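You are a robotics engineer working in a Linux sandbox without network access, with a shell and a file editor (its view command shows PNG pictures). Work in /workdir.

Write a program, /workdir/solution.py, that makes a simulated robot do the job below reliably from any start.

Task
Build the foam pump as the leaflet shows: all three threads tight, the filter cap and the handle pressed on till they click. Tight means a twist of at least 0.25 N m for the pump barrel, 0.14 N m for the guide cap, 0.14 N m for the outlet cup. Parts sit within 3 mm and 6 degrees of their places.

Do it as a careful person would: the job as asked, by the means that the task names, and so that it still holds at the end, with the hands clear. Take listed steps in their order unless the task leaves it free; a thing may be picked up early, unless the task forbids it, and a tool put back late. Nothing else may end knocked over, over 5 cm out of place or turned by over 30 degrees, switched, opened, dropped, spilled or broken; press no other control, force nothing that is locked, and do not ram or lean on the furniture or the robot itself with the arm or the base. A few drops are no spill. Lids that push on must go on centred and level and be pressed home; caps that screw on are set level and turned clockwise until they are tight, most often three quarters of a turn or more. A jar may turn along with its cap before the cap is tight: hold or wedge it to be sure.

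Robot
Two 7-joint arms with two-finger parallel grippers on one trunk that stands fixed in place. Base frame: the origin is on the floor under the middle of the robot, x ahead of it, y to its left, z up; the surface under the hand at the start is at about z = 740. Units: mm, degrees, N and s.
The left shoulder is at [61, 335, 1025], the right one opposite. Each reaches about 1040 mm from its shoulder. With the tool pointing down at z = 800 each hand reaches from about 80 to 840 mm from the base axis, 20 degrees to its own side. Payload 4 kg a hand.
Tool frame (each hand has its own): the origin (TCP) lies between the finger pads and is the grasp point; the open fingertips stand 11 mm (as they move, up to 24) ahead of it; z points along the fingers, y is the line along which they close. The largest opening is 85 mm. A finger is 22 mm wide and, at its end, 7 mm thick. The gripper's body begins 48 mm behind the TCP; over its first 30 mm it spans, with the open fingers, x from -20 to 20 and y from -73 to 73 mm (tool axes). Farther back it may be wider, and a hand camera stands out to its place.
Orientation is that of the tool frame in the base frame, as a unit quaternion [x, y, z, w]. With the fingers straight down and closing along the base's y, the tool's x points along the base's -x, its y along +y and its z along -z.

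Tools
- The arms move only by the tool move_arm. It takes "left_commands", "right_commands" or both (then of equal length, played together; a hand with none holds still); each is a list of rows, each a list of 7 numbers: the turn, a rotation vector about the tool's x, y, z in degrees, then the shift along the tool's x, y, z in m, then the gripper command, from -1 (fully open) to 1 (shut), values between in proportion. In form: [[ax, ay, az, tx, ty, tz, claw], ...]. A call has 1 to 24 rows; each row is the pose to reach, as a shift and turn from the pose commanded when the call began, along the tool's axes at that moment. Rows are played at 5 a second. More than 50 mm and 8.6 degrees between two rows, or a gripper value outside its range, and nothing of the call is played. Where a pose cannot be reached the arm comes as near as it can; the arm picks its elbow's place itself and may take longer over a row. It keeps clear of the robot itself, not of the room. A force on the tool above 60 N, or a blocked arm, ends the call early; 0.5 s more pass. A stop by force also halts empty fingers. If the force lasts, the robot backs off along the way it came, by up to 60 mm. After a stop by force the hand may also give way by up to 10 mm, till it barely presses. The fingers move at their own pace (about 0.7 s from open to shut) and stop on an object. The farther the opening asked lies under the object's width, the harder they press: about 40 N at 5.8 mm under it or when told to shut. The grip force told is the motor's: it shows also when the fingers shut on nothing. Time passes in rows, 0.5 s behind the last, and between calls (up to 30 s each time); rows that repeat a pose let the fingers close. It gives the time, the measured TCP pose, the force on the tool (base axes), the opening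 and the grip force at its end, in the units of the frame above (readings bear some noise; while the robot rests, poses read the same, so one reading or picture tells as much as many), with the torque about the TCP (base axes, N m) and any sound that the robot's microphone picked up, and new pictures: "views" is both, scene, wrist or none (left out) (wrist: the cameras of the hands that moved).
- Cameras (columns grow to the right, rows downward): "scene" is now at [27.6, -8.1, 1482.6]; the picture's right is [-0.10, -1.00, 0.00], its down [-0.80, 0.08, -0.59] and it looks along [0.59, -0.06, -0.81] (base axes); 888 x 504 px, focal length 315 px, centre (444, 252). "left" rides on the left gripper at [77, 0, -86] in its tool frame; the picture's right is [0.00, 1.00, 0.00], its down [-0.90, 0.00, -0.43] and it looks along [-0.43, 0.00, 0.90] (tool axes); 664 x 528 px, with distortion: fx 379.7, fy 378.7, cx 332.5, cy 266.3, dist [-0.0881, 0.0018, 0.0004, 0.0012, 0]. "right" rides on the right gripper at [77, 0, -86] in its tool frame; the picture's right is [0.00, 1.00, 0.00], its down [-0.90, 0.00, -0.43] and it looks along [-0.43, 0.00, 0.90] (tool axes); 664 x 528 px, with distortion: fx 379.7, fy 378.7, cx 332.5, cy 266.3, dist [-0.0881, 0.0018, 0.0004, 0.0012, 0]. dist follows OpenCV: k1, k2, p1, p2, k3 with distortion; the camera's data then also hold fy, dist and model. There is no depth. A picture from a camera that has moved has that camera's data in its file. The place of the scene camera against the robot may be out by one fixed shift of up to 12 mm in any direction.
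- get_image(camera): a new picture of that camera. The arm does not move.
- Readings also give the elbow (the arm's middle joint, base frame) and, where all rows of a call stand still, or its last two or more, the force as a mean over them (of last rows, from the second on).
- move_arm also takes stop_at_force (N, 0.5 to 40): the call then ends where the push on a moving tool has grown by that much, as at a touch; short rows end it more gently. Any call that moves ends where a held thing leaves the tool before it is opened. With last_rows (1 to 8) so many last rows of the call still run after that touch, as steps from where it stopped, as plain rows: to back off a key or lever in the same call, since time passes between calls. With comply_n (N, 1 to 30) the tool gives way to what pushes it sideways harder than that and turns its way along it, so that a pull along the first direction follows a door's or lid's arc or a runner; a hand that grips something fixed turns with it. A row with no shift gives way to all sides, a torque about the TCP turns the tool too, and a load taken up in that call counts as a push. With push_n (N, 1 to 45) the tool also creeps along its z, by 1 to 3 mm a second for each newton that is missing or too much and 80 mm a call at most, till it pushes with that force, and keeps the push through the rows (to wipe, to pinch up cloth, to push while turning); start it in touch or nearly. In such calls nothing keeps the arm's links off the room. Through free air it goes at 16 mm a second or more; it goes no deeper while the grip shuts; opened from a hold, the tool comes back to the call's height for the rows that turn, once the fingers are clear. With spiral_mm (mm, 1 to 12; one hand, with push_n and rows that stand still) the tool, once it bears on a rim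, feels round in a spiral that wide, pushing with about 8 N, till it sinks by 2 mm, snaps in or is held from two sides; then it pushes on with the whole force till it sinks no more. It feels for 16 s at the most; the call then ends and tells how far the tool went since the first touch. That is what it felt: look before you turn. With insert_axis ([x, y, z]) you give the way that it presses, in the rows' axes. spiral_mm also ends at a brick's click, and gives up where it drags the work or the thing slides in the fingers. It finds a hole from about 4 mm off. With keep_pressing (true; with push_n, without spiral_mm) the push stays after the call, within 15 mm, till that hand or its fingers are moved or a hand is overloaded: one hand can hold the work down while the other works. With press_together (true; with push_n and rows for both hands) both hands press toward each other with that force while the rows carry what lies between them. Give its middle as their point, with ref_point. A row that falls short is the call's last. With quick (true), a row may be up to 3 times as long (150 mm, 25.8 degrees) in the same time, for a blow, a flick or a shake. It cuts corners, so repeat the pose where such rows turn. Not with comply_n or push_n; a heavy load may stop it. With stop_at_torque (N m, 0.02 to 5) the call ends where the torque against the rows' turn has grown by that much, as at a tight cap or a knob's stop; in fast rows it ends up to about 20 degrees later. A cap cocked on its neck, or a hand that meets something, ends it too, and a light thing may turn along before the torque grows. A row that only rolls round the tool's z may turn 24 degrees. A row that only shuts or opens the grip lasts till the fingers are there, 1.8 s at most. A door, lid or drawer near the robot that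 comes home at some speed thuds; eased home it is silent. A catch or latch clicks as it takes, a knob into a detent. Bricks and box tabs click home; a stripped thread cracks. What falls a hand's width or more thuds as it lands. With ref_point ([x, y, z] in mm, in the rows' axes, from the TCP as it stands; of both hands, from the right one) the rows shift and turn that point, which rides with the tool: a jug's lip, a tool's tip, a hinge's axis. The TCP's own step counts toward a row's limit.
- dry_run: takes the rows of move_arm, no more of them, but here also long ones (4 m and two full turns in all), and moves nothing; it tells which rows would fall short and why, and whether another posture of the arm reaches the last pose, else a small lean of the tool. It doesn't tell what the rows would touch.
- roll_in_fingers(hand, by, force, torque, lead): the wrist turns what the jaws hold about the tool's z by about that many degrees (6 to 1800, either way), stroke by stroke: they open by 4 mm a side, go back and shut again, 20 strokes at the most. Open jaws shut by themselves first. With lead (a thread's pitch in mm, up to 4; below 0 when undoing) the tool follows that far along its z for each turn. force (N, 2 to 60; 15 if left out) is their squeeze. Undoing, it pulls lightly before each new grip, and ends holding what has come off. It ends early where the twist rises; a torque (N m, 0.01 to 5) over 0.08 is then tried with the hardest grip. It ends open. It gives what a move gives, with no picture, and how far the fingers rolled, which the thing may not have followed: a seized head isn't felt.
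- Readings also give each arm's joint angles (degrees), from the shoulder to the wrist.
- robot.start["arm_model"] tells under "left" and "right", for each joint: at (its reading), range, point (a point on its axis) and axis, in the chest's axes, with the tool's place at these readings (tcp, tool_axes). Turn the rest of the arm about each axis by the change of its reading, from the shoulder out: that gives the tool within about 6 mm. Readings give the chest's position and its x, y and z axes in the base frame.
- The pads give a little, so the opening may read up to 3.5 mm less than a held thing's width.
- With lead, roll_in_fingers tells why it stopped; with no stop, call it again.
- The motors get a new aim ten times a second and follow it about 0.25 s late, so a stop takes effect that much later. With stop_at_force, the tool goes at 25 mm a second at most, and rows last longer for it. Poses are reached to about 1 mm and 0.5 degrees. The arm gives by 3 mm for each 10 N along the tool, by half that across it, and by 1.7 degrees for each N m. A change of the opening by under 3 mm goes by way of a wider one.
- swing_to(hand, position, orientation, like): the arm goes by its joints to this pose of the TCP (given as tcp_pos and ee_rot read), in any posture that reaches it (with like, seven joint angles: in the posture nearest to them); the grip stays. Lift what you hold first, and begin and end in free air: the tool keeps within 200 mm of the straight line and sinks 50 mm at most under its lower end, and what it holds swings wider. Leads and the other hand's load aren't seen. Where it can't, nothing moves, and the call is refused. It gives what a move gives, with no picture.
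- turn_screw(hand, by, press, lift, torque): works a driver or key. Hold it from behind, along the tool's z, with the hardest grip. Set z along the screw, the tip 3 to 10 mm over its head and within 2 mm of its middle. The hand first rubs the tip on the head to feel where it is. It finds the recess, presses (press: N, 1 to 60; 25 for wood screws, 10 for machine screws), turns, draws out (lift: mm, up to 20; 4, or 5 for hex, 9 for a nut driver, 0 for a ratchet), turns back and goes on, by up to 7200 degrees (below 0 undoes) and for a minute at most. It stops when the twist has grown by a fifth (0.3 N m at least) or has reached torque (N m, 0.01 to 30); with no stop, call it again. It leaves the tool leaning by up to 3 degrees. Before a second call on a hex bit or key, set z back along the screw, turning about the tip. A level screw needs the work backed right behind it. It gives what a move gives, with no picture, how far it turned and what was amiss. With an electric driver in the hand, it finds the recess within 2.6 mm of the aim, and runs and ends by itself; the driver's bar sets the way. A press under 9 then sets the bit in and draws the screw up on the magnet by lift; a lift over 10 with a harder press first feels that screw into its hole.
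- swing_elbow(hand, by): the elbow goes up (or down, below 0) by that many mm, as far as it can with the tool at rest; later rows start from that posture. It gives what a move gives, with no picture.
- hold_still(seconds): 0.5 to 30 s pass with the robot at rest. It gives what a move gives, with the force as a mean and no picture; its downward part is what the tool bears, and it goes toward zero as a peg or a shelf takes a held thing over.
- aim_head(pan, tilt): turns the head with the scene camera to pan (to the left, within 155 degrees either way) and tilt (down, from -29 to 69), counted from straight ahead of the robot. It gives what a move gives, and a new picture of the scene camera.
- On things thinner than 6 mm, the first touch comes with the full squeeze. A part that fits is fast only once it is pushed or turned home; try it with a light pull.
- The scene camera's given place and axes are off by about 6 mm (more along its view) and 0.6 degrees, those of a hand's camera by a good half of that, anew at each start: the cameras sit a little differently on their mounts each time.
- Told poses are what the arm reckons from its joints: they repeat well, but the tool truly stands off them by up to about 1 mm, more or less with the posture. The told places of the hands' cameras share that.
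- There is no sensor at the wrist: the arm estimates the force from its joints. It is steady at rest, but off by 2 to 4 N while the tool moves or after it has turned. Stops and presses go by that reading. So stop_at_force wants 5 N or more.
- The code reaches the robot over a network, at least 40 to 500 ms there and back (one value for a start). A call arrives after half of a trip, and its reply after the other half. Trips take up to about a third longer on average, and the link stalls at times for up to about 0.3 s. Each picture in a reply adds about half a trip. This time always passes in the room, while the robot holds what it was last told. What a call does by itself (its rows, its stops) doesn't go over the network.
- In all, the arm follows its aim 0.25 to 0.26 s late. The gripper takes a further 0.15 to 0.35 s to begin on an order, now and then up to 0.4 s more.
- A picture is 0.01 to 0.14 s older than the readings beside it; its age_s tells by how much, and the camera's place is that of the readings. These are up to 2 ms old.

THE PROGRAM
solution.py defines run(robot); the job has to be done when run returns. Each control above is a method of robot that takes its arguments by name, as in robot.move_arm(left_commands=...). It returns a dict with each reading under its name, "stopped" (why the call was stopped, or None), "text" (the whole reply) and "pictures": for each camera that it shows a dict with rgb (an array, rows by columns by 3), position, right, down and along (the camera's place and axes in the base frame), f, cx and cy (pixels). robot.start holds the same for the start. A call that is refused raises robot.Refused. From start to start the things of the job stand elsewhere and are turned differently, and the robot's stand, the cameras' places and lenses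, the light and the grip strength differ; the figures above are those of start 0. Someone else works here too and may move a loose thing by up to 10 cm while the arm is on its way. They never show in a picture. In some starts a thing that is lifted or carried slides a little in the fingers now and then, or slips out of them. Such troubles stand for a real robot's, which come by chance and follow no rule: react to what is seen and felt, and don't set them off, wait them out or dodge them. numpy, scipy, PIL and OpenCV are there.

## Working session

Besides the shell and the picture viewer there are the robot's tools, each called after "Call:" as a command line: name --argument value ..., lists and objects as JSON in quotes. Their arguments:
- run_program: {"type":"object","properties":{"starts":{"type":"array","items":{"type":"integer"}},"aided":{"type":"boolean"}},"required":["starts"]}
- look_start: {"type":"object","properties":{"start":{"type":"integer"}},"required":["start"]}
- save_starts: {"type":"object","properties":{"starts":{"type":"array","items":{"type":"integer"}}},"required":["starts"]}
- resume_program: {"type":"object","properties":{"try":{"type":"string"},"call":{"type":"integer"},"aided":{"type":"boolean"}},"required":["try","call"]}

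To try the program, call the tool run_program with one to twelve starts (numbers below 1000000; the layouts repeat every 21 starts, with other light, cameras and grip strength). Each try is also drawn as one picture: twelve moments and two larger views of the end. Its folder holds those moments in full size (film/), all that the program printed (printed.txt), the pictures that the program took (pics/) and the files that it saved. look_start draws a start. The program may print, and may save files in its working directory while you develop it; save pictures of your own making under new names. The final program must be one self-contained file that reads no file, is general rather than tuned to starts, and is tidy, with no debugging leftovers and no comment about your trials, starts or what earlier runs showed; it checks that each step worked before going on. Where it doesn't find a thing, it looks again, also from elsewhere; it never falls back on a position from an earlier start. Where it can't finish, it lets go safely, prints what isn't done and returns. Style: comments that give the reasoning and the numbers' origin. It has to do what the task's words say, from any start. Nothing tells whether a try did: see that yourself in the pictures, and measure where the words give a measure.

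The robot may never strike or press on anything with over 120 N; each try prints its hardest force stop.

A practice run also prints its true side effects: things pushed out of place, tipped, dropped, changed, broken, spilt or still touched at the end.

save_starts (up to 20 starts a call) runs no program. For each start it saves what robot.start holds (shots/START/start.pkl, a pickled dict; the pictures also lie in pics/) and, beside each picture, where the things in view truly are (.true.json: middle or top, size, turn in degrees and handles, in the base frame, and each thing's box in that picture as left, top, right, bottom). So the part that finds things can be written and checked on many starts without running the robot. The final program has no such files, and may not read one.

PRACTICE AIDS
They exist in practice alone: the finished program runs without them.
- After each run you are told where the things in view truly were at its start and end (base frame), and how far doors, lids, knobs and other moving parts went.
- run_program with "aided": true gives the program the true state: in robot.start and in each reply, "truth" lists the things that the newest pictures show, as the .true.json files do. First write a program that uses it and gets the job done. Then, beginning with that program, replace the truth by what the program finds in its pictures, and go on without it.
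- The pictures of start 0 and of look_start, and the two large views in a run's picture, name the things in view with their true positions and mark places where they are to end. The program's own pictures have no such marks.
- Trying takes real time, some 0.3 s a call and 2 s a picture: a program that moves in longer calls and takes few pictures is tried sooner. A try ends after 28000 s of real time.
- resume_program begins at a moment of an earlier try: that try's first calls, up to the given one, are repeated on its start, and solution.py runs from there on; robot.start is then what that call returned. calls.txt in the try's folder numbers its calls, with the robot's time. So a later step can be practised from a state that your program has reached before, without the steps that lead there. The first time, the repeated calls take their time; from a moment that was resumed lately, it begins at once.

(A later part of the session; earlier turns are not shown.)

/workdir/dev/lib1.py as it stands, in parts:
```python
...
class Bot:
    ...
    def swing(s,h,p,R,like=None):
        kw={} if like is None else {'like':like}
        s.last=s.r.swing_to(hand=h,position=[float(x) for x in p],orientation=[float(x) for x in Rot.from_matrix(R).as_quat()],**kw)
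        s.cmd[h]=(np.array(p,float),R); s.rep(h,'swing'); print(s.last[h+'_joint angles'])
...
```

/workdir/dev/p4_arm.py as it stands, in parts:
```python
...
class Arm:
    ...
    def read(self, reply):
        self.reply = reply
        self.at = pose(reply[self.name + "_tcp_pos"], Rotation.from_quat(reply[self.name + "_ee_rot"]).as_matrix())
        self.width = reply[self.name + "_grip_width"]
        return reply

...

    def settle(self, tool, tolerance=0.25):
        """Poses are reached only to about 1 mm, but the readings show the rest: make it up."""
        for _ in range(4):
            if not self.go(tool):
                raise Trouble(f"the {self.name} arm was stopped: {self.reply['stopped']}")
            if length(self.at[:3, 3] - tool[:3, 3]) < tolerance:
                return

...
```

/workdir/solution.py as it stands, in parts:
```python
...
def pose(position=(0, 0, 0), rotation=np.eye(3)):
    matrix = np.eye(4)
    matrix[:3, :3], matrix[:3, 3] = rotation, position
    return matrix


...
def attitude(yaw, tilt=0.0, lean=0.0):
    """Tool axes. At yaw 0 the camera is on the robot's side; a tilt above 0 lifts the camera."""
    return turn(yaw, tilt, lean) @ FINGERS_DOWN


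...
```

Call:
run_program --starts '[1,2,3,4]' --aided true

```text
start 1: the program crashed; ended at 4 s after 3 calls; force stops 0; side effects: none; picture: runs/006_start1/film.png
truly, at the start (base frame, mm): marble middle [732.0, 160.0, 748.0], turned -14.0 degrees; valve cage middle [678.0, 336.0, 750.0], turned -87.0 degrees; marble middle [467.0, 120.0, 748.0], turned -123.0 degrees; valve cage middle [389.0, 203.0, 750.0], turned 147.0 degrees; barrel seal middle [530.0, 295.0, 760.0], turned -81.0 degrees; piston middle [827.0, 263.0, 803.0], turned -45.0 degrees; rubber buffer middle [368.0, -346.0, 745.0], turned 59.0 degrees; air filter middle [608.0, -328.0, 753.0], turned -177.0 degrees; pump barrel middle [649.0, 194.0, 792.0], turned 98.0 degrees; guide cap middle [571.0, -211.0, 751.0], turned 125.0 degrees; pump handle middle [762.0, -369.0, 753.0], turned -14.0 degrees; outlet cup middle [678.0, -233.0, 763.0], turned 120.0 degrees; filter cap middle [751.0, -61.0, 755.0], turned -56.0 degrees; parts board middle [538.0, 244.0, 749.0], turned -81.0 degrees; foam pump base middle [605.0, 0.0, 763.0], turned -90.0 degrees
truly, at the end (base frame, mm): marble middle [732.0, 160.0, 748.0], turned -14.0 degrees; valve cage middle [678.0, 336.0, 750.0], turned -87.0 degrees; marble middle [467.0, 120.0, 748.0], turned -123.0 degrees; valve cage middle [389.0, 203.0, 750.0], turned 147.0 degrees; barrel seal middle [530.0, 295.0, 760.0], turned -81.0 degrees; piston middle [827.0, 263.0, 803.0], turned -45.0 degrees; rubber buffer middle [368.0, -346.0, 745.0], turned 59.0 degrees; air filter middle [608.0, -328.0, 753.0], turned -177.0 degrees; pump barrel middle [649.0, 194.0, 792.0], turned 98.0 degrees; guide cap middle [571.0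, -211.0, 751.0], turned 125.0 degrees; pump handle middle [762.0, -369.0, 753.0], turned -14.0 degrees; outlet cup middle [678.0, -233.0, 763.0], turned 120.0 degrees; filter cap middle [751.0, -61.0, 755.0], turned -56.0 degrees; parts board middle [538.0, 244.0, 749.0], turned -81.0 degrees
1.5 left s1 True [-0.6  0.2  0.4] [0.1  0.23 0.19] [-8.1, 8.4, -22.4, 82.6, 3.0, 89.8, 161.0] None
3.0 right s1 True [-0.3 -0.6  0.1] [-0.12 -0.11 -0.07] [-36.6, 14.6, -62.0, 82.1, 12.8, 90.7, 150.7] None
wall 3.983844518661499
Traceback (most recent call last):
  File "solution.py", line 525, in run
    for h in A: shot(h,tag)
                ~~~~^^^^^^^
  File "solution.py", line 517, in shot
    for a in A.values(): a.read(r)
                         ~~~~~~^^^
  File "solution.py", line 444, in read
    self.at = pose(reply[self.name + "_tcp_pos"], Rotation.from_quat(reply[self.name + "_ee_rot"]).as_matrix())
                   ~~~~~^^^^^^^^^^^^^^^^^^^^^^^^
KeyError: 'left_tcp_pos'

start 2: the program crashed; ended at 3 s after 3 calls; force stops 0; side effects: none; picture: runs/006_start2/film.png
truly, at the start (base frame, mm): marble middle [799.0, 130.0, 748.0], turned -165.0 degrees; valve cage middle [727.0, -41.0, 750.0], turned -118.0 degrees; marble middle [739.0, 26.0, 748.0], turned 131.0 degrees; valve cage middle [737.0, 305.0, 750.0], turned -37.0 degrees; barrel seal middle [444.0, 218.0, 760.0], turned -93.0 degrees; piston middle [722.0, 95.0, 803.0], turned -97.0 degrees; rubber buffer middle [573.0, -388.0, 745.0], turned -21.0 degrees; air filter middle [778.0, -181.0, 753.0], turned 31.0 degrees; pump barrel middle [729.0, 200.0, 792.0], turned -26.0 degrees; guide cap middle [435.0, -72.0, 751.0], turned 176.0 degrees; pump handle middle [435.0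, -511.0, 753.0], turned 22.0 degrees; outlet cup middle [526.0, -284.0, 763.0], turned -178.0 degrees; filter cap middle [668.0, -314.0, 755.0], turned -40.0 degrees; parts board middle [441.0, 167.0, 749.0], turned -93.0 degrees; foam pump base middle [605.0, -100.0, 763.0], turned -90.0 degrees
truly, at the end (base frame, mm): marble middle [799.0, 130.0, 748.0], turned -165.0 degrees; valve cage middle [727.0, -41.0, 750.0], turned -118.0 degrees; marble middle [739.0, 26.0, 748.0], turned 131.0 degrees; valve cage middle [737.0, 305.0, 750.0], turned -37.0 degrees; barrel seal middle [444.0, 218.0, 760.0], turned -93.0 degrees; piston middle [722.0, 95.0, 803.0], turned -97.0 degrees; rubber buffer middle [573.0, -388.0, 745.0], turned -21.0 degrees; air filter middle [778.0, -181.0, 753.0], turned 31.0 degrees; pump barrel middle [729.0, 200.0, 792.0], turned -26.0 degrees; guide cap middle [435.0, -72.0, 751.0], turned 176.0 degrees; pump handle middle [435.0, -511.0, 753.0], turned 22.0 degrees; outlet cup middle [526.0, -284.0, 763.0], turned -178.0 degrees; filter cap middle [668.0, -314.0, 755.0], turned -40.0 degrees; parts board middle [441.0, 167.0, 749.0], turned -93.0 degrees; foam pump base middle [605.0, -100.0, 763.0], turned -90.0 degrees
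1.8 left s1 True [-0.4  0.6  0. ] [ 0.23 -0.1   0.3 ] [-5.5, 7.9, -19.1, 83.0, 2.4, 89.4, 161.8] None
2.8 right s1 True [-0.2 -0.1  1.1] [-0.34  0.13  0.04] [-41.5, 19.1, -73.4, 81.7, 18.0, 92.5, 144.7] None
wall 3.8511643409729004
Traceback (most recent call last):
  File "solution.py", line 525, in run
    for h in A: shot(h,tag)
                ~~~~^^^^^^^
  File "solution.py", line 517, in shot
    for a in A.values(): a.read(r)
                         ~~~~~~^^^
  File "solution.py", line 444, in read
    self.at = pose(reply[self.name + "_tcp_pos"], Rotation.from_quat(reply[self.name + "_ee_rot"]).as_matrix())
                   ~~~~~^^^^^^^^^^^^^^^^^^^^^^^^
KeyError: 'left_tcp_pos'

start 3: the program crashed; ended at 3 s after 3 calls; force stops 0; side effects: none; picture: runs/006_start3/film.png
truly, at the start (base frame, mm): marble middle [461.0, 66.0, 748.0], turned -80.0 degrees; valve cage middle [435.0, 134.0, 750.0], turned 118.0 degrees; marble middle [663.0, 129.0, 748.0], turned -20.0 degrees; valve cage middle [436.0, 275.0, 750.0], turned 116.0 degrees; barrel seal middle [559.0, 230.0, 760.0], turned -89.0 degrees; piston middle [724.0, 290.0, 803.0], turned -127.0 degrees; rubber buffer middle [590.0, -349.0, 745.0], turned -25.0 degrees; air filter middle [622.0, -244.0, 753.0], turned 13.0 degrees; pump barrel middle [884.0, 210.0, 792.0], turned -101.0 degrees; guide cap middle [705.0, -274.0, 751.0], turned -70.0 degrees; pump handle middle [473.0, -318.0, 753.0], turned 105.0 degrees; outlet cup middle [504.0, -193.0, 763.0], turned -41.0 degrees; filter cap middle [735.0, -146.0, 755.0], turned 97.0 degrees; parts board middle [560.0, 179.0, 749.0], turned -89.0 degrees; foam pump base middle [605.0, -50.0, 763.0], turned -90.0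 degrees
truly, at the end (base frame, mm): marble middle [461.0, 66.0, 748.0], turned -80.0 degrees; valve cage middle [435.0, 134.0, 750.0], turned 118.0 degrees; marble middle [663.0, 129.0, 748.0], turned -20.0 degrees; valve cage middle [436.0, 275.0, 750.0], turned 116.0 degrees; barrel seal middle [559.0, 230.0, 760.0], turned -89.0 degrees; piston middle [724.0, 290.0, 803.0], turned -127.0 degrees; rubber buffer middle [590.0, -349.0, 745.0], turned -25.0 degrees; air filter middle [622.0, -244.0, 753.0], turned 13.0 degrees; pump barrel middle [884.0, 210.0, 792.0], turned -101.0 degrees; guide cap middle [705.0, -274.0, 751.0], turned -70.0 degrees; pump handle middle [473.0, -318.0, 753.0], turned 105.0 degrees; outlet cup middle [504.0, -193.0, 763.0], turned -41.0 degrees; filter cap middle [735.0, -146.0, 755.0], turned 97.0 degrees; parts board middle [560.0, 179.0, 749.0], turned -89.0 degrees
1.6 left s1 True [-0.4  0.7 -0.2] [ 0.23 -0.1   0.07] [-10.3, 8.3, -24.9, 83.0, 3.3, 89.3, 160.7] None
2.5 right s1 True [ 0.  -0.1  0. ] [ 0.    0.   -0.07] [-42.3, 20.6, -76.7, 81.9, 20.1, 93.0, 142.6] None
wall 3.5105762481689453
Traceback (most recent call last):
  File "solution.py", line 525, in run
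    for h in A: shot(h,tag)
                ~~~~^^^^^^^
  File "solution.py", line 517, in shot
    for a in A.values(): a.read(r)
                         ~~~~~~^^^
  File "solution.py", line 444, in read
    self.at = pose(reply[self.name + "_tcp_pos"], Rotation.from_quat(reply[self.name + "_ee_rot"]).as_matrix())
                   ~~~~~^^^^^^^^^^^^^^^^^^^^^^^^
KeyError: 'left_tcp_pos'

start 4: the program crashed; ended at 6 s after 3 calls; force stops 0; side effects: none; picture: runs/006_start4/film.png
truly, at the start (base frame, mm): marble middle [507.0, -45.0, 748.0], turned -128.0 degrees; valve cage middle [509.0, -102.0, 750.0], turned -121.0 degrees; marble middle [525.0, 352.0, 748.0], turned 164.0 degrees; valve cage middle [743.0, -100.0, 750.0], turned 52.0 degrees; barrel seal middle [483.0, 265.0, 760.0], turned -62.0 degrees; piston middle [742.0, 320.0, 803.0], turned -2.0 degrees; rubber buffer middle [605.0, -428.0, 745.0], turned -6.0 degrees; air filter middle [491.0, -229.0, 753.0], turned -144.0 degrees; pump barrel middle [638.0, 208.0, 792.0], turned 22.0 degrees; guide cap middle [335.0, -366.0, 751.0], turned 151.0 degrees; pump handle middle [409.0, -135.0, 753.0], turned 170.0 degrees; outlet cup middle [568.0, -319.0, 763.0], turned -176.0 degrees; filter cap middle [678.0, -250.0, 755.0], turned 81.0 degrees; foam pump base middle [605.0, -50.0, 763.0], turned -90.0 degrees; parts board middle [507.0, 220.0, 749.0], turned -62.0 degrees
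truly, at the end (base frame, mm): marble middle [507.0, -45.0, 748.0], turned -128.0 degrees; valve cage middle [509.0, -102.0, 750.0], turned -121.0 degrees; marble middle [525.0, 352.0, 748.0], turned 164.0 degrees; valve cage middle [743.0, -100.0, 750.0], turned 52.0 degrees; barrel seal middle [483.0, 265.0, 760.0], turned -62.0 degrees; piston middle [742.0, 320.0, 803.0], turned -2.0 degrees; rubber buffer middle [605.0, -428.0, 745.0], turned -6.0 degrees; air filter middle [491.0, -229.0, 753.0], turned -144.0 degrees; pump barrel middle [638.0, 208.0, 792.0], turned 22.0 degrees; guide cap middle [335.0, -366.0, 751.0], turned 151.0 degrees; pump handle middle [409.0, -135.0, 753.0], turned 170.0 degrees; outlet cup middle [568.0, -319.0, 763.0], turned -176.0 degrees; filter cap middle [678.0, -250.0, 755.0], turned 81.0 degrees; parts board middle [507.0, 220.0, 749.0], turned -62.0 degrees
2.3 left s1 True [0.2 0.6 0. ] [ 0.01 -0.34  0.19] [17.5, 6.8, 7.9, 83.8, -0.9, 89.2, 165.6] None
4.9 right s1 True [-0.2  0.2  0.8] [ 0.11 -0.   -0.07] [72.0, 16.5, 82.7, 84.9, -16.3, 92.8, -175.4] None
wall 5.751776933670044
Traceback (most recent call last):
  File "solution.py", line 525, in run
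    for h in A: shot(h,tag)
                ~~~~^^^^^^^
  File "solution.py", line 517, in shot
    for a in A.values(): a.read(r)
                         ~~~~~~^^^
  File "solution.py", line 444, in read
    self.at = pose(reply[self.name + "_tcp_pos"], Rotation.from_quat(reply[self.name + "_ee_rot"]).as_matrix())
                   ~~~~~^^^^^^^^^^^^^^^^^^^^^^^^
KeyError: 'left_tcp_pos'
```

```bash
cd /workdir; ls runs; cat runs/*start1/printed.txt
```

```text
003_start0
004_start0
005_start6
006_start1
006_start2
006_start3
006_start4
1.5 left s1 True [-0.6  0.2  0.4] [0.1  0.23 0.19] [-8.1, 8.4, -22.4, 82.6, 3.0, 89.8, 161.0] None
3.0 right s1 True [-0.3 -0.6  0.1] [-0.12 -0.11 -0.07] [-36.6, 14.6, -62.0, 82.1, 12.8, 90.7, 150.7] None
wall 3.983844518661499
Traceback (most recent call last):
  File "solution.py", line 525, in run
    for h in A: shot(h,tag)
                ~~~~^^^^^^^
  File "solution.py", line 517, in shot
    for a in A.values(): a.read(r)
                         ~~~~~~^^^
  File "solution.py", line 444, in read
    self.at = pose(reply[self.name + "_tcp_pos"], Rotation.from_quat(reply[self.name + "_ee_rot"]).as_matrix())
                   ~~~~~^^^^^^^^^^^^^^^^^^^^^^^^
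KeyError: 'left_tcp_pos'
```

```bash
cd /workdir; python3 -c "
import pickle
for i in range(21):
    s=pickle.load(open(f'shots/{i}/start.pkl','rb'))
    print(i,s['left_tcp_pos'],s['left_joint angles'],s['right_tcp_pos'],s['right_joint angles'],s['chest position'],[s[k] for k in s if 'allow' in k])
import json
print(json.dumps(s['arm_model']))
print(s['text'])
"; grep ' r ' runs/005_start6/printed.txt | awk '{print $1,$2,$3,$4,$5,$6,$7,$8, $(NF-1),$NF}' | head -50; cat runs/006_start4/calls.txt | cut -c1-400
```

```text
0 [443.6, 120.5, 1043.7] [9.4, 20.5, -27.5, 84.3, 9.6, 77.5, 142.6] [481.6, -251.4, 1044.3] [-32.0, 33.3, -72.2, 84.9, 31.7, 84.8, 139.7] [-0.1, 0.1, 1024.9] []
1 [431.0, 160.2, 1084.3] [4.2, 15.2, -27.1, 83.5, 6.9, 83.0, 148.7] [492.2, -230.7, 1043.7] [-22.6, 28.8, -57.3, 82.5, 24.2, 81.6, 145.1] [0.0, -0.1, 1024.9] []
2 [447.1, 107.6, 1039.4] [13.4, 21.4, -23.9, 83.1, 8.7, 77.3, 142.2] [411.8, -205.0, 1081.7] [-31.9, 21.4, -72.4, 89.0, 20.5, 84.5, 138.7] [-0.0, -0.0, 1024.7] []
3 [441.0, 128.9, 1083.2] [7.0, 18.9, -29.7, 79.4, 9.3, 84.1, 143.7] [479.1, -256.1, 1084.0] [-32.1, 30.3, -71.3, 79.6, 28.5, 89.7, 143.4] [-0.1, -0.1, 1024.7] []
4 [375.6, 15.8, 999.7] [43.8, 21.0, -1.2, 89.2, 0.5, 69.8, 134.9] [495.5, -434.8, 1005.3] [21.2, 26.7, 53.2, 89.4, -21.8, 75.0, -145.4] [0.1, 0.1, 1025.0] []
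5 [427.2, 169.9, 1080.5] [-4.6, 15.7, -37.4, 85.2, 9.6, 82.3, 147.0] [506.5, -197.7, 1042.0] [-14.0, 30.1, -51.1, 78.4, 23.2, 82.2, 143.6] [-0.0, 0.0, 1024.8] []
6 [508.8, 190.4, 1036.0] [-11.1, 29.8, -47.1, 78.4, 21.6, 80.9, 144.5] [468.4, -275.7, 1020.5] [-39.6, 38.9, -82.8, 91.3, 38.8, 84.4, 134.3] [-0.2, -0.1, 1024.8] []
7 [452.8, 78.8, 1049.3] [18.4, 23.6, -21.8, 77.8, 8.7, 80.3, 140.0] [453.0, -299.6, 1092.2] [-44.9, 30.1, -81.5, 83.7, 29.7, 91.2, 145.6] [-0.1, -0.1, 1024.8] []
8 [517.7, 353.4, 1009.3] [23.6, 24.9, 40.3, 86.7, -16.4, 74.4, -161.4] [437.4, -142.2, 1075.9] [-1.8, 19.6, -40.2, 82.1, 12.6, 82.9, 141.6] [-0.2, -0.1, 1024.7] []
9 [518.9, 160.3, 1038.2] [-3.4, 30.8, -40.9, 74.1, 19.8, 82.2, 143.9] [465.5, -280.7, 1038.0] [-40.8, 37.1, -83.2, 89.5, 36.9, 86.2, 136.5] [0.1, 0.1, 1024.7] []
10 [505.4, 370.5, 1024.0] [36.6, 30.6, 67.9, 87.4, -28.5, 81.2, -147.0] [530.4, -117.8, 1007.3] [5.5, 34.0, -33.9, 72.5, 18.6, 78.8, 141.7] [-0.1, -0.0, 1024.7] []
11 [374.7, 37.1, 1034.2] [39.0, 17.7, -5.2, 87.6, 1.6, 74.8, 135.7] [534.4, -359.2, 1000.6] [30.2, 31.7, 55.8, 84.7, -26.4, 77.6, -152.7] [-0.1, 0.0, 1024.8] []
12 [485.7, 244.3, 1022.4] [-15.9, 23.2, -39.6, 87.5, 15.1, 74.7, 154.6] [443.3, -124.0, 1077.7] [6.3, 19.9, -31.9, 79.5, 10.5, 83.4, 142.0] [0.0, -0.0, 1024.7] []
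13 [508.5, 190.9, 1049.7] [-5.6, 26.6, -36.9, 76.7, 15.8, 81.7, 149.4] [498.6, -216.8, 1047.4] [-18.3, 28.8, -53.6, 80.2, 23.0, 82.3, 145.2] [-0.0, -0.1, 1024.8] []
14 [436.6, 143.7, 1076.1] [5.5, 17.3, -28.6, 82.5, 8.3, 82.2, 145.8] [493.7, -322.5, 1017.8] [-39.0, 32.0, -64.9, 87.8, 29.3, 78.8, 151.7] [-0.0, -0.0, 1025.0] []
15 [443.5, 121.3, 1079.5] [12.3, 18.9, -23.3, 79.1, 7.4, 83.5, 144.7] [422.6, -181.2, 1081.6] [-12.3, 16.0, -45.9, 86.3, 11.5, 82.5, 146.0] [0.1, -0.1, 1024.7] []
16 [489.5, 236.0, 990.9] [-29.8, 40.2, -74.5, 89.9, 39.1, 80.1, 131.8] [531.4, -113.5, 997.3] [4.8, 35.3, -36.2, 73.1, 20.4, 78.0, 139.9] [0.1, -0.1, 1024.8] []
17 [522.6, 148.4, 1004.3] [2.5, 31.1, -31.8, 77.2, 16.3, 76.2, 145.6] [415.8, -196.7, 1077.3] [-19.0, 15.4, -51.3, 88.9, 12.1, 81.4, 146.9] [-0.1, 0.1, 1024.7] []
18 [521.4, 153.5, 1000.9] [3.8, 30.1, -28.2, 78.4, 14.2, 74.9, 147.5] [538.2, -288.6, 983.7] [-28.5, 38.6, -59.8, 82.8, 33.5, 77.7, 147.1] [-0.2, -0.1, 1024.7] []
19 [436.9, 143.9, 1052.2] [-1.3, 19.8, -38.7, 85.9, 12.5, 78.7, 141.8] [487.0, -241.6, 1050.0] [-25.7, 28.5, -60.0, 82.9, 24.6, 82.5, 145.6] [-0.2, -0.1, 1024.9] []
20 [516.5, 169.2, 1029.2] [-3.9, 29.9, -39.1, 76.5, 18.6, 80.0, 145.3] [413.5, -201.9, 1082.5] [-30.9, 21.7, -71.9, 88.5, 20.7, 84.8, 138.2] [0.1, -0.0, 1024.9] []
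{"left": {"at": [-3.91, 29.93, -39.15, 76.53, 18.62, 79.98, 145.35], "range": [[-175.0, 175.0], [-126.0, 126.0], [-175.0, 175.0], [2.0, 145.0], [-175.0, 175.0], [-117.0, 117.0], [-175.0, 175.0]], "point": [[60.0, 330.0, -128.4], [59.6, 335.4, 0.0], [163.9, 348.9, 182.3], [265.5, 350.9, 366.6], [431.2, 229.0, 332.3], [516.9, 169.5, 313.8], [516.6, 169.3, 146.3]], "axis": [[0.0, 0.0, -1.0], [-0.0682, 0.9977, 0.0], [0.4978, 0.034, 0.8666], [0.493, 0.811, -0.315], [0.8099, -0.5601, -0.1745], [0.5687, 0.8225, -0.0006], [-0.0008, -0.0002, -1.0]], "slides": [false, false, false, false, false, false, false], "tcp": [516.5, 169.3, 4.3], "tool_axes": [[-1.0, 0.0001, 0.0008], [0.0001, 1.0, -0.0002], [-0.0008, -0.0002, -1.0]]}, "right": {"at": [-30.86, 21.7, -71.94, 88.48, 20.67, 84.78, 138.17], "range": [[-175.0, 175.0], [-126.0, 126.0], [-175.0, 175.0], [2.0, 145.0], [-175.0, 175.0], [-117.0, 117.0], [-175.0, 175.0]], "point": [[60.0, -330.0, -128.4], [57.2, -334.6, 0.0], [120.7, -380.0, 195.5], [183.7, -415.3, 393.2], [334.8, -272.5, 376.7], [413.4, -202.2, 367.2], [413.4, -201.9, 199.7]], "axis": [[0.0, 0.0, 1.0], [0.513, 0.8584, 0.0], [-0.3174, 0.1897, -0.9291], [-0.5992, 0.7193, 0.3515], [-0.7432, -0.663, 0.0899], [-0.6657, 0.7462, 0.0], [-0.0009, -0.0007, 1.0]], "slides": [false, false, false, false, false, false, false], "tcp": [413.6, -201.8, 57.7], "tool_axes": [[-1.0, 0.0016, -0.0009], [0.0016, 1.0, 0.0007], [0.0009, 0.0007, -1.0]]}}
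clock: 0.0
left_tcp_pos: [516.5, 169.2, 1029.2]
left_ee_rot: [0.0, 1.0, 0.0, 0.0]
left_wrist_force: [0.0, 0.0, 0.0]
left_moment: [0.0, 0.0, 0.0]
left_grip_width: 85.1
left_gripper_force: 0.1
left_joint angles: [-3.9, 29.9, -39.1, 76.5, 18.6, 80.0, 145.3]
left_elbow: [266.1, 350.9, 1391.3]
right_tcp_pos: [413.5, -201.9, 1082.5]
right_ee_rot: [0.001, 1.0, 0.0, 0.001]
right_wrist_force: [0.0, 0.0, 0.0]
right_moment: [0.0, 0.0, 0.0]
right_grip_width: 85.1
right_gripper_force: 0.1
right_joint angles: [-30.9, 21.7, -71.9, 88.5, 20.7, 84.8, 138.2]
right_elbow: [184.0, -414.9, 1418.1]
chest position: [0.1, -0.0, 1024.9]
chest axes: [[1.0, -0.0002, 0.0], [0.0002, 1.0, 0.0], [0.0, 0.0, 1.0]]
head pan, tilt: [0.0, 49.4]
2.3 r p [ 400.5 -450.1 1049.9] err j7 155.2
39.5 r p [ 452.1 -219.4 1050.1] err j7 163.5
193.7 r p [ 431.4 -438.5 1098.5] err 0.0 degrees)
196.7 r p [ 431.8 -439.1 1098.1] err j7 152.3
201.8 r p [ 571.3 -236.4 939. ] j7 131.0
203.6 r p [ 630.9 -237.9 794.6] err j7 132.1
205.0 r p [ 620.5 -237.4 775.5] err j7 129.9
206.4 r p [ 610.7 -238.2 801.6] err j7 129.6
208.8 r p [ 610.9 -237.8 766.2] err j7 128.1
210.4 r grip buffer p [ 611. -237.8 j7 128.1
212.4 r lifted p [ 581.4 -237.4 896.3] j7 129.7
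215.6 r p [ 421.4 -49.6 1070.4] err j7 29.3
218.2 r p [ 421.5 95. 1071.5] err j7 21.3
219.8 r p [ 421.3 -50.4 1071.1] err j7 29.3
223.2 r p [ 421.8 -79.7 1099.5] err j7 117.7
225.2 r p [ 422.2 141.5 1063.1] err j7 102.2
226.9 r p [ 421.4 -80.4 1099.4] err j7 117.8
229.1 r p [ 450.7 -150.1 1049.6] err j7 115.0
231.5 r p [ 581.2 -236.9 897.4] err j7 128.0
233.4 r p [ 611. -236.8 773.6] err j7 127.0
235.3 r p [ 611.1 -237.2 766.2] err tool got
236.5 r p [ 611.1 -237.1 766.2] err j7 126.9
237.7 r p [ 590.8 -237.3 887.2] err j7 128.8
239.6 r p [ 367.4 -167.1 940. ] j7 100.5
241.4 r p [ 427.5 -167.2 810.7] err j7 97.6
242.8 r p [ 417.2 -167.7 790.9] err j7 94.4
244.2 r p [ 408. -167.5 812.5] err j7 95.0
246.6 r p [ 407.5 -167.9 777.4] err j7 91.5
248.1 r grip filter p [ 407.5 -167.9 j7 91.5
249.3 r lifted p [ 377.8 -166.8 907.8] j7 99.1
252.4 r p [ 418.8 -49.5 1074.8] err j7 29.3
254.2 r p [ 418.9 95.2 1073.3] err j7 21.2
255.8 r p [ 419. -50. 1074.4] err j7 29.0
259.1 r p [ 420.2 -79.8 1099.4] err j7 116.3
261.1 r p [ 419.1 132.7 1068.5] err j7 101.1
262.8 r p [ 419.3 -79.8 1099.6] err j7 116.5
265.0 r p [ 450.2 -149.9 1049.8] err j7 114.8
266.4 r p [ 377.7 -167.8 907.2] err j7 98.6
268.4 r p [ 408.3 -167.2 786.8] err j7 92.1
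270.7 r p [ 407.6 -167.7 776.2] err j7 91.1
272.3 r p [ 407.7 -167.7 776.3] err j7 91.1
273.5 r p [ 387.7 -167.1 897.8] err j7 99.1
275.1 r p [446.8 2.9 938.7] err [-0.2 j7 100.7
276.8 r p [506.7 2.5 805.9] err [-0.3 j7 103.2
278.1 r p [496.5 2.8 787. ] err j7 100.4
279.6 r p [486.7 2.9 802.7] err [-0.3 j7 99.6
281.9 r p [485.9 2.8 767.4] err [-1.1 j7 98.2
284.0 r grip guide p [486. 2.8 767.6] j7 98.2
285.4 r lifted p [456.3 2.8 897.5] err j7 99.6
288.5 r p [ 420.4 -50.1 1066.8] err j7 28.4
1 2.3 s move_arm
2 4.9 s move_arm
3 5.3 s get_image
```

```bash
cd /workdir/dev; python3 - <<'EOF'
s=open('e4.py').read()
s=s.replace("        for a in A.values(): a.read(r)\n","")
s=s.replace("    try:\n","    try:\n        for a in A.values():\n            a.swing(pose((420,a.side*260,1130),attitude(a.side*5)));print(a.reply['clock'],a.reply[a.name+'_joint angles'])\n")
open('e4.py','w').write(s)
s=open('p4_arm.py').read()
s=s.replace('''    def settle(''','''    def swing(self, tool):
        """Go by the joints to the usual posture, elbow up and out, whichever way the wrist is wound."""
        self.read(self.robot.swing_to(hand=self.name, position=tool[:3, 3].tolist(), like=[-15, 10, -35, 83, 6, 90, 150],
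                                      orientation=Rotation.from_matrix(tool[:3, :3]).as_quat().tolist()))

    def settle(''')
open('p4_arm.py','w').write(s)
EOF
cat p1_*.py p2_*.py p3_*.py p4_*.py e4.py > ../solution.py
```

```text
(no output)
```

Call:
run_program --starts '[1,2,3,4]' --aided true

```text
start 1: the program ran to its end; ended at 77 s after 44 calls; force stops 0; side effects: none; picture: runs/007_start1/film.png
truly, at the start (base frame, mm): marble middle [732.0, 160.0, 748.0], turned -14.0 degrees; valve cage middle [678.0, 336.0, 750.0], turned -87.0 degrees; marble middle [467.0, 120.0, 748.0], turned -123.0 degrees; valve cage middle [389.0, 203.0, 750.0], turned 147.0 degrees; barrel seal middle [530.0, 295.0, 760.0], turned -81.0 degrees; piston middle [827.0, 263.0, 803.0], turned -45.0 degrees; rubber buffer middle [368.0, -346.0, 745.0], turned 59.0 degrees; air filter middle [608.0, -328.0, 753.0], turned -177.0 degrees; pump barrel middle [649.0, 194.0, 792.0], turned 98.0 degrees; guide cap middle [571.0, -211.0, 751.0], turned 125.0 degrees; pump handle middle [762.0, -369.0, 753.0], turned -14.0 degrees; outlet cup middle [678.0, -233.0, 763.0], turned 120.0 degrees; filter cap middle [751.0, -61.0, 755.0], turned -56.0 degrees; parts board middle [538.0, 244.0, 749.0], turned -81.0 degrees; foam pump base middle [605.0, 0.0, 763.0], turned -90.0 degrees
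truly, at the end (base frame, mm): marble middle [732.0, 160.0, 748.0], turned -14.0 degrees; valve cage middle [678.0, 336.0, 750.0], turned -87.0 degrees; marble middle [467.0, 120.0, 748.0], turned -123.0 degrees; valve cage middle [389.0, 203.0, 750.0], turned 147.0 degrees; barrel seal middle [530.0, 295.0, 760.0], turned -81.0 degrees; piston middle [827.0, 263.0, 803.0], turned -45.0 degrees; rubber buffer middle [368.0, -346.0, 745.0], turned 59.0 degrees; air filter middle [608.0, -328.0, 753.0], turned -177.0 degrees; pump barrel middle [649.0, 194.0, 792.0], turned 98.0 degrees; guide cap middle [571.0, -211.0, 751.0], turned 125.0 degrees; pump handle middle [762.0, -369.0, 753.0], turned -14.0 degrees; outlet cup middle [678.0, -233.0, 763.0], turned 120.0 degrees; filter cap middle [751.0, -61.0, 755.0], turned -56.0 degrees
 on the row's line, as far along as the tool got
72.7 right  True [0.7 0.4 0.3] [-0.46 -0.05  0.38] [31.9, 43.1, 4.7, 64.1, -3.0, 73.1, -16.3] None
76.8 right park True [ 2.6 -0.9 -1.8] [-0.52  0.24 -0.46] [-75.5, 15.9, -58.5, 86.2, 13.0, 85.4, 147.5] None
{'stopped': None, 'text': 'left hand would fall short: row 2 (row 2: joint 4 at its end (1 is at the shoulder); short by 583.0 mm and 0.0 degrees; no clear posture reaches the last pose from here)', 'left hand would fall short': 'row 2 (row 2: joint 4 at its end (1 is at the shoulder); short by 583.0 mm and 0.0 degrees; no clear posture reaches the last pose from here)', 'truth': [{'name': 'marble', 'centre': [732.0, 160.0, 748.0], 'size': [16.0, 16.0, 16.0], 'yaw': -14.0, 'tilt': 0, 'foot_top_z': [740.0, 756.0]}, {'name': 'valve cage', 'centre': [678.0, 336.0, 750.0], 'size': [24.0, 24.0, 19.0], 'yaw': -87.0, 'tilt': 0, 'foot_top_z': [740.0, 759.0]}, {'name': 'marble', 'centre': [467.0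, 120.0, 748.0], 'size': [16.0, 16.0, 16.0], 'yaw': -123.0, 'tilt': 0, 'foot_top_z': [740.0, 756.0]}, {'name': 'valve cage', 'centre': [389.0, 203.0, 750.0], 'size': [24.0, 24.0, 19.0], 'yaw': 147.0, 'tilt': 0, 'foot_top_z': [740.0, 759.0]}, {'name': 'barrel seal', 'centre': [530.0, 295.0, 760.0], 'size': [57.0, 57.0, 5.0], 'yaw': -81.0, 'tilt': 0, 'foot_top_z': [758.0, 763.0]}, {'name': 'piston', 'centre': [827.0, 263.0, 803.0], 'size': [43.0, 43.0, 125.0], 'yaw': -45.0, 'tilt': 0, 'foot_top_z': [740.0, 865.0]}, {'name': 'rubber buffer', 'centre': [368.0, -346.0, 745.0], 'size': [28.0, 28.0, 11.0], 'yaw': 59.0, 'tilt': 0, 'foot_top_z': [740.0, 751.0]}, {'name': 'air filter', 'centre': [608.0, -328.0, 753.0], 'size': [30.0, 30.0, 26.0], 'yaw': -177.0, 'tilt': 0, 'foot_top_z': [740.0, 766.0]}, {'name': 'pump barrel', 'centre': [649.0, 194.0, 792.0], 'size': [56.0, 56.0, 105.0], 'yaw': 98.0, 'tilt': 0, 'foot_top_z': [740.0, 845.0]}, {'name': 'guide cap', 'centre': [571.0, -211.0, 751.0], 'size': [59.0, 59.0, 22.0], 'yaw': 125.0, 'tilt': 0, 'foot_top_z': [740.0, 762.0]}, {'name': 'pump handle', 'centre': [762.0, -369.0, 753.0], 'size': [48.0, 48.0, 27.0], 'yaw': -14.0, 'tilt': 0, 'foot_top_z': [740.0, 767.0]}, {'name': 'outlet cup', 'centre': [678.0, -233.0, 763.0], 'size': [42.0, 42.0, 47.0], 'yaw': 120.0, 'tilt': 0, 'foot_top_z': [740.0, 787.0]}, {'name': 'filter cap', 'centre': [751.0, -61.0, 755.0], 'size': [45.0, 45.0, 30.0], 'yaw': -56.0, 'tilt': 0, 'foot_top_z': [740.0, 770.0]}], 'pictures': {}}
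wall 74.47806024551392

start 2: the program ran to its end; ended at 67 s after 44 calls; force stops 0; side effects: none; picture: runs/007_start2/film.png
truly, at the start (base frame, mm): marble middle [799.0, 130.0, 748.0], turned -165.0 degrees; valve cage middle [727.0, -41.0, 750.0], turned -118.0 degrees; marble middle [739.0, 26.0, 748.0], turned 131.0 degrees; valve cage middle [737.0, 305.0, 750.0], turned -37.0 degrees; barrel seal middle [444.0, 218.0, 760.0], turned -93.0 degrees; piston middle [722.0, 95.0, 803.0], turned -97.0 degrees; rubber buffer middle [573.0, -388.0, 745.0], turned -21.0 degrees; air filter middle [778.0, -181.0, 753.0], turned 31.0 degrees; pump barrel middle [729.0, 200.0, 792.0], turned -26.0 degrees; guide cap middle [435.0, -72.0, 751.0], turned 176.0 degrees; pump handle middle [435.0, -511.0, 753.0], turned 22.0 degrees; outlet cup middle [526.0, -284.0, 763.0], turned -178.0 degrees; filter cap middle [668.0, -314.0, 755.0], turned -40.0 degrees; parts board middle [441.0, 167.0, 749.0], turned -93.0 degrees; foam pump base middle [605.0, -100.0, 763.0], turned -90.0 degrees
truly, at the end (base frame, mm): valve cage middle [727.0, -41.0, 750.0], turned -118.0 degrees; marble middle [739.0, 26.0, 748.0], turned 131.0 degrees; valve cage middle [737.0, 305.0, 750.0], turned -37.0 degrees; barrel seal middle [444.0, 218.0, 760.0], turned -93.0 degrees; piston middle [722.0, 95.0, 803.0], turned -97.0 degrees; rubber buffer middle [573.0, -388.0, 745.0], turned -21.0 degrees; air filter middle [778.0, -181.0, 753.0], turned 31.0 degrees; pump barrel middle [729.0, 200.0, 792.0], turned -26.0 degrees; guide cap middle [435.0, -72.0, 751.0], turned 176.0 degrees; pump handle middle [435.0, -511.0, 753.0], turned 22.0 degrees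; outlet cup middle [526.0, -284.0, 763.0], turned -178.0 degrees; filter cap middle [668.0, -314.0, 755.0], turned -40.0 degrees
36687 [-0.3, -1.3, 0.3] stopped in row 1 (right hand): the force on the tool changed by as much as was asked; the commanded pose now lies on the row's line, as far along as the tool got
62.6 right  True [-0.3  0.3  0.3] [-0.    0.11  0.04] [27.0, 37.1, 12.0, 76.0, -7.8, 67.6, -11.2] None
66.8 right park True [ 1.5 -0.2 -0.2] [-0.15 -0.06 -0.1 ] [-29.1, 8.2, 2.3, 87.6, -0.5, 84.1, 161.6] None
{'stopped': None, 'text': 'left hand would fall short: row 2 (row 2: joint 4 at its end (1 is at the shoulder); short by 585.0 mm and 0.0 degrees; no clear posture reaches the last pose from here)', 'left hand would fall short': 'row 2 (row 2: joint 4 at its end (1 is at the shoulder); short by 585.0 mm and 0.0 degrees; no clear posture reaches the last pose from here)', 'truth': [{'name': 'valve cage', 'centre': [727.0, -41.0, 750.0], 'size': [24.0, 24.0, 19.0], 'yaw': -118.0, 'tilt': 0, 'foot_top_z': [740.0, 759.0]}, {'name': 'marble', 'centre': [739.0, 26.0, 748.0], 'size': [16.0, 16.0, 16.0], 'yaw': 131.0, 'tilt': 0, 'foot_top_z': [740.0, 756.0]}, {'name': 'valve cage', 'centre': [737.0, 305.0, 750.0], 'size': [24.0, 24.0, 19.0], 'yaw': -37.0, 'tilt': 0, 'foot_top_z': [740.0, 759.0]}, {'name': 'barrel seal', 'centre': [444.0, 218.0, 760.0], 'size': [57.0, 57.0, 5.0], 'yaw': -93.0, 'tilt': 0, 'foot_top_z': [758.0, 763.0]}, {'name': 'piston', 'centre': [722.0, 95.0, 803.0], 'size': [43.0, 43.0, 125.0], 'yaw': -97.0, 'tilt': 0, 'foot_top_z': [740.0, 865.0]}, {'name': 'rubber buffer', 'centre': [573.0, -388.0, 745.0], 'size': [28.0, 28.0, 11.0], 'yaw': -21.0, 'tilt': 0, 'foot_top_z': [740.0, 751.0]}, {'name': 'air filter', 'centre': [778.0, -181.0, 753.0],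 'size': [30.0, 30.0, 26.0], 'yaw': 31.0, 'tilt': 0, 'foot_top_z': [740.0, 766.0]}, {'name': 'pump barrel', 'centre': [729.0, 200.0, 792.0], 'size': [56.0, 56.0, 105.0], 'yaw': -26.0, 'tilt': 0, 'foot_top_z': [740.0, 845.0]}, {'name': 'guide cap', 'centre': [435.0, -72.0, 751.0], 'size': [59.0, 59.0, 22.0], 'yaw': 176.0, 'tilt': 0, 'foot_top_z': [740.0, 762.0]}, {'name': 'pump handle', 'centre': [435.0, -511.0, 753.0], 'size': [48.0, 48.0, 27.0], 'yaw': 22.0, 'tilt': 0, 'foot_top_z': [740.0, 767.0]}, {'name': 'outlet cup', 'centre': [526.0, -284.0, 763.0], 'size': [42.0, 42.0, 47.0], 'yaw': -178.0, 'tilt': 0, 'foot_top_z': [740.0, 787.0]}, {'name': 'filter cap', 'centre': [668.0, -314.0, 755.0], 'size': [45.0, 45.0, 30.0], 'yaw': -40.0, 'tilt': 0, 'foot_top_z': [740.0, 770.0]}], 'pictures': {}}
wall 67.85243916511536

start 3: the program ran to its end; ended at 60 s after 44 calls; force stops 0; side effects: none; picture: runs/007_start3/film.png
truly, at the start (base frame, mm): marble middle [461.0, 66.0, 748.0], turned -80.0 degrees; valve cage middle [435.0, 134.0, 750.0], turned 118.0 degrees; marble middle [663.0, 129.0, 748.0], turned -20.0 degrees; valve cage middle [436.0, 275.0, 750.0], turned 116.0 degrees; barrel seal middle [559.0, 230.0, 760.0], turned -89.0 degrees; piston middle [724.0, 290.0, 803.0], turned -127.0 degrees; rubber buffer middle [590.0, -349.0, 745.0], turned -25.0 degrees; air filter middle [622.0, -244.0, 753.0], turned 13.0 degrees; pump barrel middle [884.0, 210.0, 792.0], turned -101.0 degrees; guide cap middle [705.0, -274.0, 751.0], turned -70.0 degrees; pump handle middle [473.0, -318.0, 753.0], turned 105.0 degrees; outlet cup middle [504.0, -193.0, 763.0], turned -41.0 degrees; filter cap middle [735.0, -146.0, 755.0], turned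 97.0 degrees; parts board middle [560.0, 179.0, 749.0], turned -89.0 degrees; foam pump base middle [605.0, -50.0, 763.0], turned -90.0 degrees
truly, at the end (base frame, mm): marble middle [461.0, 66.0, 748.0], turned -80.0 degrees; valve cage middle [435.0, 134.0, 750.0], turned 118.0 degrees; marble middle [663.0, 129.0, 748.0], turned -20.0 degrees; valve cage middle [436.0, 275.0, 750.0], turned 116.0 degrees; barrel seal middle [559.0, 230.0, 760.0], turned -89.0 degrees; piston middle [724.0, 290.0, 803.0], turned -127.0 degrees; rubber buffer middle [590.0, -349.0, 745.0], turned -25.0 degrees; air filter middle [622.0, -244.0, 753.0], turned 13.0 degrees; pump barrel middle [884.0, 210.0, 792.0], turned -101.0 degrees; guide cap middle [705.0, -274.0, 751.0], turned -70.0 degrees; pump handle middle [473.0, -318.0, 753.0], turned 105.0 degrees; outlet cup middle [504.0, -193.0, 763.0], turned -41.0 degrees; filter cap middle [735.0, -146.0, 755.0], turned 97.0 degrees
es on the row's line, as far along as the tool got
56.0 right  True [ 0.5 -0.2  0.2] [ 0.12 -0.11 -0.48] [29.7, 39.8, 9.0, 70.7, -6.3, 70.1, -12.5] None
60.1 right park True [-0.6  1.2  2.2] [0.26 0.01 0.05] [-45.3, 8.9, -17.7, 86.9, 3.0, 84.8, 157.5] None
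{'stopped': None, 'text': 'left hand would fall short: row 2 (row 2: joint 4 at its end (1 is at the shoulder); short by 584.0 mm and 0.0 degrees; no clear posture reaches the last pose from here)', 'left hand would fall short': 'row 2 (row 2: joint 4 at its end (1 is at the shoulder); short by 584.0 mm and 0.0 degrees; no clear posture reaches the last pose from here)', 'truth': [{'name': 'marble', 'centre': [461.0, 66.0, 748.0], 'size': [16.0, 16.0, 16.0], 'yaw': -80.0, 'tilt': 0, 'foot_top_z': [740.0, 756.0]}, {'name': 'valve cage', 'centre': [435.0, 134.0, 750.0], 'size': [24.0, 24.0, 19.0], 'yaw': 118.0, 'tilt': 0, 'foot_top_z': [740.0, 759.0]}, {'name': 'marble', 'centre': [663.0, 129.0, 748.0], 'size': [16.0, 16.0, 16.0], 'yaw': -20.0, 'tilt': 0, 'foot_top_z': [740.0, 756.0]}, {'name': 'valve cage', 'centre': [436.0, 275.0, 750.0], 'size': [24.0, 24.0, 19.0], 'yaw': 116.0, 'tilt': 0, 'foot_top_z': [740.0, 759.0]}, {'name': 'barrel seal', 'centre': [559.0, 230.0, 760.0], 'size': [57.0, 57.0, 5.0], 'yaw': -89.0, 'tilt': 0, 'foot_top_z': [758.0, 763.0]}, {'name': 'piston', 'centre': [724.0, 290.0, 803.0], 'size': [43.0, 43.0, 125.0], 'yaw': -127.0, 'tilt': 0, 'foot_top_z': [740.0, 865.0]}, {'name': 'rubber buffer', 'centre': [590.0, -349.0, 745.0], 'size': [28.0, 28.0, 11.0], 'yaw': -25.0, 'tilt': 0, 'foot_top_z': [740.0, 751.0]}, {'name': 'air filter', 'centre': [622.0, -244.0, 753.0], 'size': [30.0, 30.0, 26.0], 'yaw': 13.0, 'tilt': 0, 'foot_top_z': [740.0, 766.0]}, {'name': 'pump barrel', 'centre': [884.0, 210.0, 792.0], 'size': [56.0, 56.0, 105.0], 'yaw': -101.0, 'tilt': 0, 'foot_top_z': [740.0, 845.0]}, {'name': 'guide cap', 'centre': [705.0, -274.0, 751.0], 'size': [59.0, 59.0, 22.0], 'yaw': -70.0, 'tilt': 0, 'foot_top_z': [740.0, 762.0]}, {'name': 'pump handle',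 'centre': [473.0, -318.0, 753.0], 'size': [48.0, 48.0, 27.0], 'yaw': 105.0, 'tilt': 0, 'foot_top_z': [740.0, 767.0]}, {'name': 'outlet cup', 'centre': [504.0, -193.0, 763.0], 'size': [42.0, 42.0, 47.0], 'yaw': -41.0, 'tilt': 0, 'foot_top_z': [740.0, 787.0]}, {'name': 'filter cap', 'centre': [735.0, -146.0, 755.0], 'size': [45.0, 45.0, 30.0], 'yaw': 97.0, 'tilt': 0, 'foot_top_z': [740.0, 770.0]}], 'pictures': {}}
wall 65.23807978630066

start 4: the program ran to its end; ended at 94 s after 44 calls; force stops 0; side effects: none; picture: runs/007_start4/film.png
truly, at the start (base frame, mm): marble middle [507.0, -45.0, 748.0], turned -128.0 degrees; valve cage middle [509.0, -102.0, 750.0], turned -121.0 degrees; marble middle [525.0, 352.0, 748.0], turned 164.0 degrees; valve cage middle [743.0, -100.0, 750.0], turned 52.0 degrees; barrel seal middle [483.0, 265.0, 760.0], turned -62.0 degrees; piston middle [742.0, 320.0, 803.0], turned -2.0 degrees; rubber buffer middle [605.0, -428.0, 745.0], turned -6.0 degrees; air filter middle [491.0, -229.0, 753.0], turned -144.0 degrees; pump barrel middle [638.0, 208.0, 792.0], turned 22.0 degrees; guide cap middle [335.0, -366.0, 751.0], turned 151.0 degrees; pump handle middle [409.0, -135.0, 753.0], turned 170.0 degrees; outlet cup middle [568.0, -319.0, 763.0], turned -176.0 degrees; filter cap middle [678.0, -250.0, 755.0], turned 81.0 degrees; foam pump base middle [605.0, -50.0, 763.0], turned -90.0 degrees; parts board middle [507.0, 220.0, 749.0], turned -62.0 degrees
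truly, at the end (base frame, mm): marble middle [507.0, -45.0, 748.0], turned -128.0 degrees; valve cage middle [509.0, -102.0, 750.0], turned -121.0 degrees; valve cage middle [743.0, -100.0, 750.0], turned 52.0 degrees; barrel seal middle [483.0, 265.0, 760.0], turned -62.0 degrees; piston middle [742.0, 320.0, 803.0], turned -2.0 degrees; rubber buffer middle [605.0, -428.0, 745.0], turned -6.0 degrees; air filter middle [491.0, -229.0, 753.0], turned -144.0 degrees; pump barrel middle [638.0, 208.0, 792.0], turned 22.0 degrees; guide cap middle [335.0, -366.0, 751.0], turned 151.0 degrees; pump handle middle [409.0, -135.0, 753.0], turned 170.0 degrees; outlet cup middle [568.0, -319.0, 763.0], turned -176.0 degrees; filter cap middle [678.0, -250.0, 755.0], turned 81.0 degrees
835 [-1.1, -1.0, 2.7] stopped in row 1 (right hand): the force on the tool changed by as much as was asked; the commanded pose now lies on the row's line, as far along as the tool got
89.3 right  True [ 0.7 -0.2 -1. ] [0.23 0.02 0.19] [30.3, 39.8, 10.3, 70.9, -7.2, 69.9, -12.4] None
93.7 right park True [ 2.7 -1.4  0.7] [ 0.05  0.1  -0.61] [-43.4, 9.3, -15.3, 86.6, 2.5, 84.5, 158.7] None
{'stopped': None, 'text': 'left hand would fall short: row 2 (row 2: joint 4 at its end (1 is at the shoulder); short by 585.0 mm and 0.0 degrees; no clear posture reaches the last pose from here)', 'left hand would fall short': 'row 2 (row 2: joint 4 at its end (1 is at the shoulder); short by 585.0 mm and 0.0 degrees; no clear posture reaches the last pose from here)', 'truth': [{'name': 'marble', 'centre': [507.0, -45.0, 748.0], 'size': [16.0, 16.0, 16.0], 'yaw': -128.0, 'tilt': 0, 'foot_top_z': [740.0, 756.0]}, {'name': 'valve cage', 'centre': [509.0, -102.0, 750.0], 'size': [24.0, 24.0, 19.0], 'yaw': -121.0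, 'tilt': 0, 'foot_top_z': [740.0, 759.0]}, {'name': 'valve cage', 'centre': [743.0, -100.0, 750.0], 'size': [24.0, 24.0, 19.0], 'yaw': 52.0, 'tilt': 0, 'foot_top_z': [740.0, 759.0]}, {'name': 'barrel seal', 'centre': [483.0, 265.0, 760.0], 'size': [57.0, 57.0, 5.0], 'yaw': -62.0, 'tilt': 0, 'foot_top_z': [758.0, 763.0]}, {'name': 'piston', 'centre': [742.0, 320.0, 803.0], 'size': [43.0, 43.0, 125.0], 'yaw': -2.0, 'tilt': 0, 'foot_top_z': [740.0, 865.0]}, {'name': 'rubber buffer', 'centre': [605.0, -428.0, 745.0], 'size': [28.0, 28.0, 11.0], 'yaw': -6.0, 'tilt': 0, 'foot_top_z': [740.0, 751.0]}, {'name': 'air filter', 'centre': [491.0, -229.0, 753.0], 'size': [30.0, 30.0, 26.0], 'yaw': -144.0, 'tilt': 0, 'foot_top_z': [740.0, 766.0]}, {'name': 'pump barrel', 'centre': [638.0, 208.0, 792.0], 'size': [56.0, 56.0, 105.0], 'yaw': 22.0, 'tilt': 0, 'foot_top_z': [740.0, 845.0]}, {'name': 'guide cap', 'centre': [335.0, -366.0, 751.0], 'size': [59.0, 59.0, 22.0], 'yaw': 151.0, 'tilt': 0, 'foot_top_z': [740.0, 762.0]}, {'name': 'pump handle', 'centre': [409.0, -135.0, 753.0], 'size': [48.0, 48.0, 27.0], 'yaw': 170.0, 'tilt': 0, 'foot_top_z': [740.0, 767.0]}, {'name': 'outlet cup', 'centre': [568.0, -319.0, 763.0], 'size': [42.0, 42.0, 47.0], 'yaw': -176.0, 'tilt': 0, 'foot_top_z': [740.0, 787.0]}, {'name': 'filter cap', 'centre': [678.0, -250.0, 755.0], 'size': [45.0, 45.0, 30.0], 'yaw': 81.0, 'tilt': 0, 'foot_top_z': [740.0, 770.0]}], 'pictures': {}}
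wall 91.42774701118469
```

```bash
cd /workdir; ls runs
```

```text
003_start0
004_start0
005_start6
006_start1
006_start2
006_start3
006_start4
007_start1
007_start2
007_start3
007_start4
```

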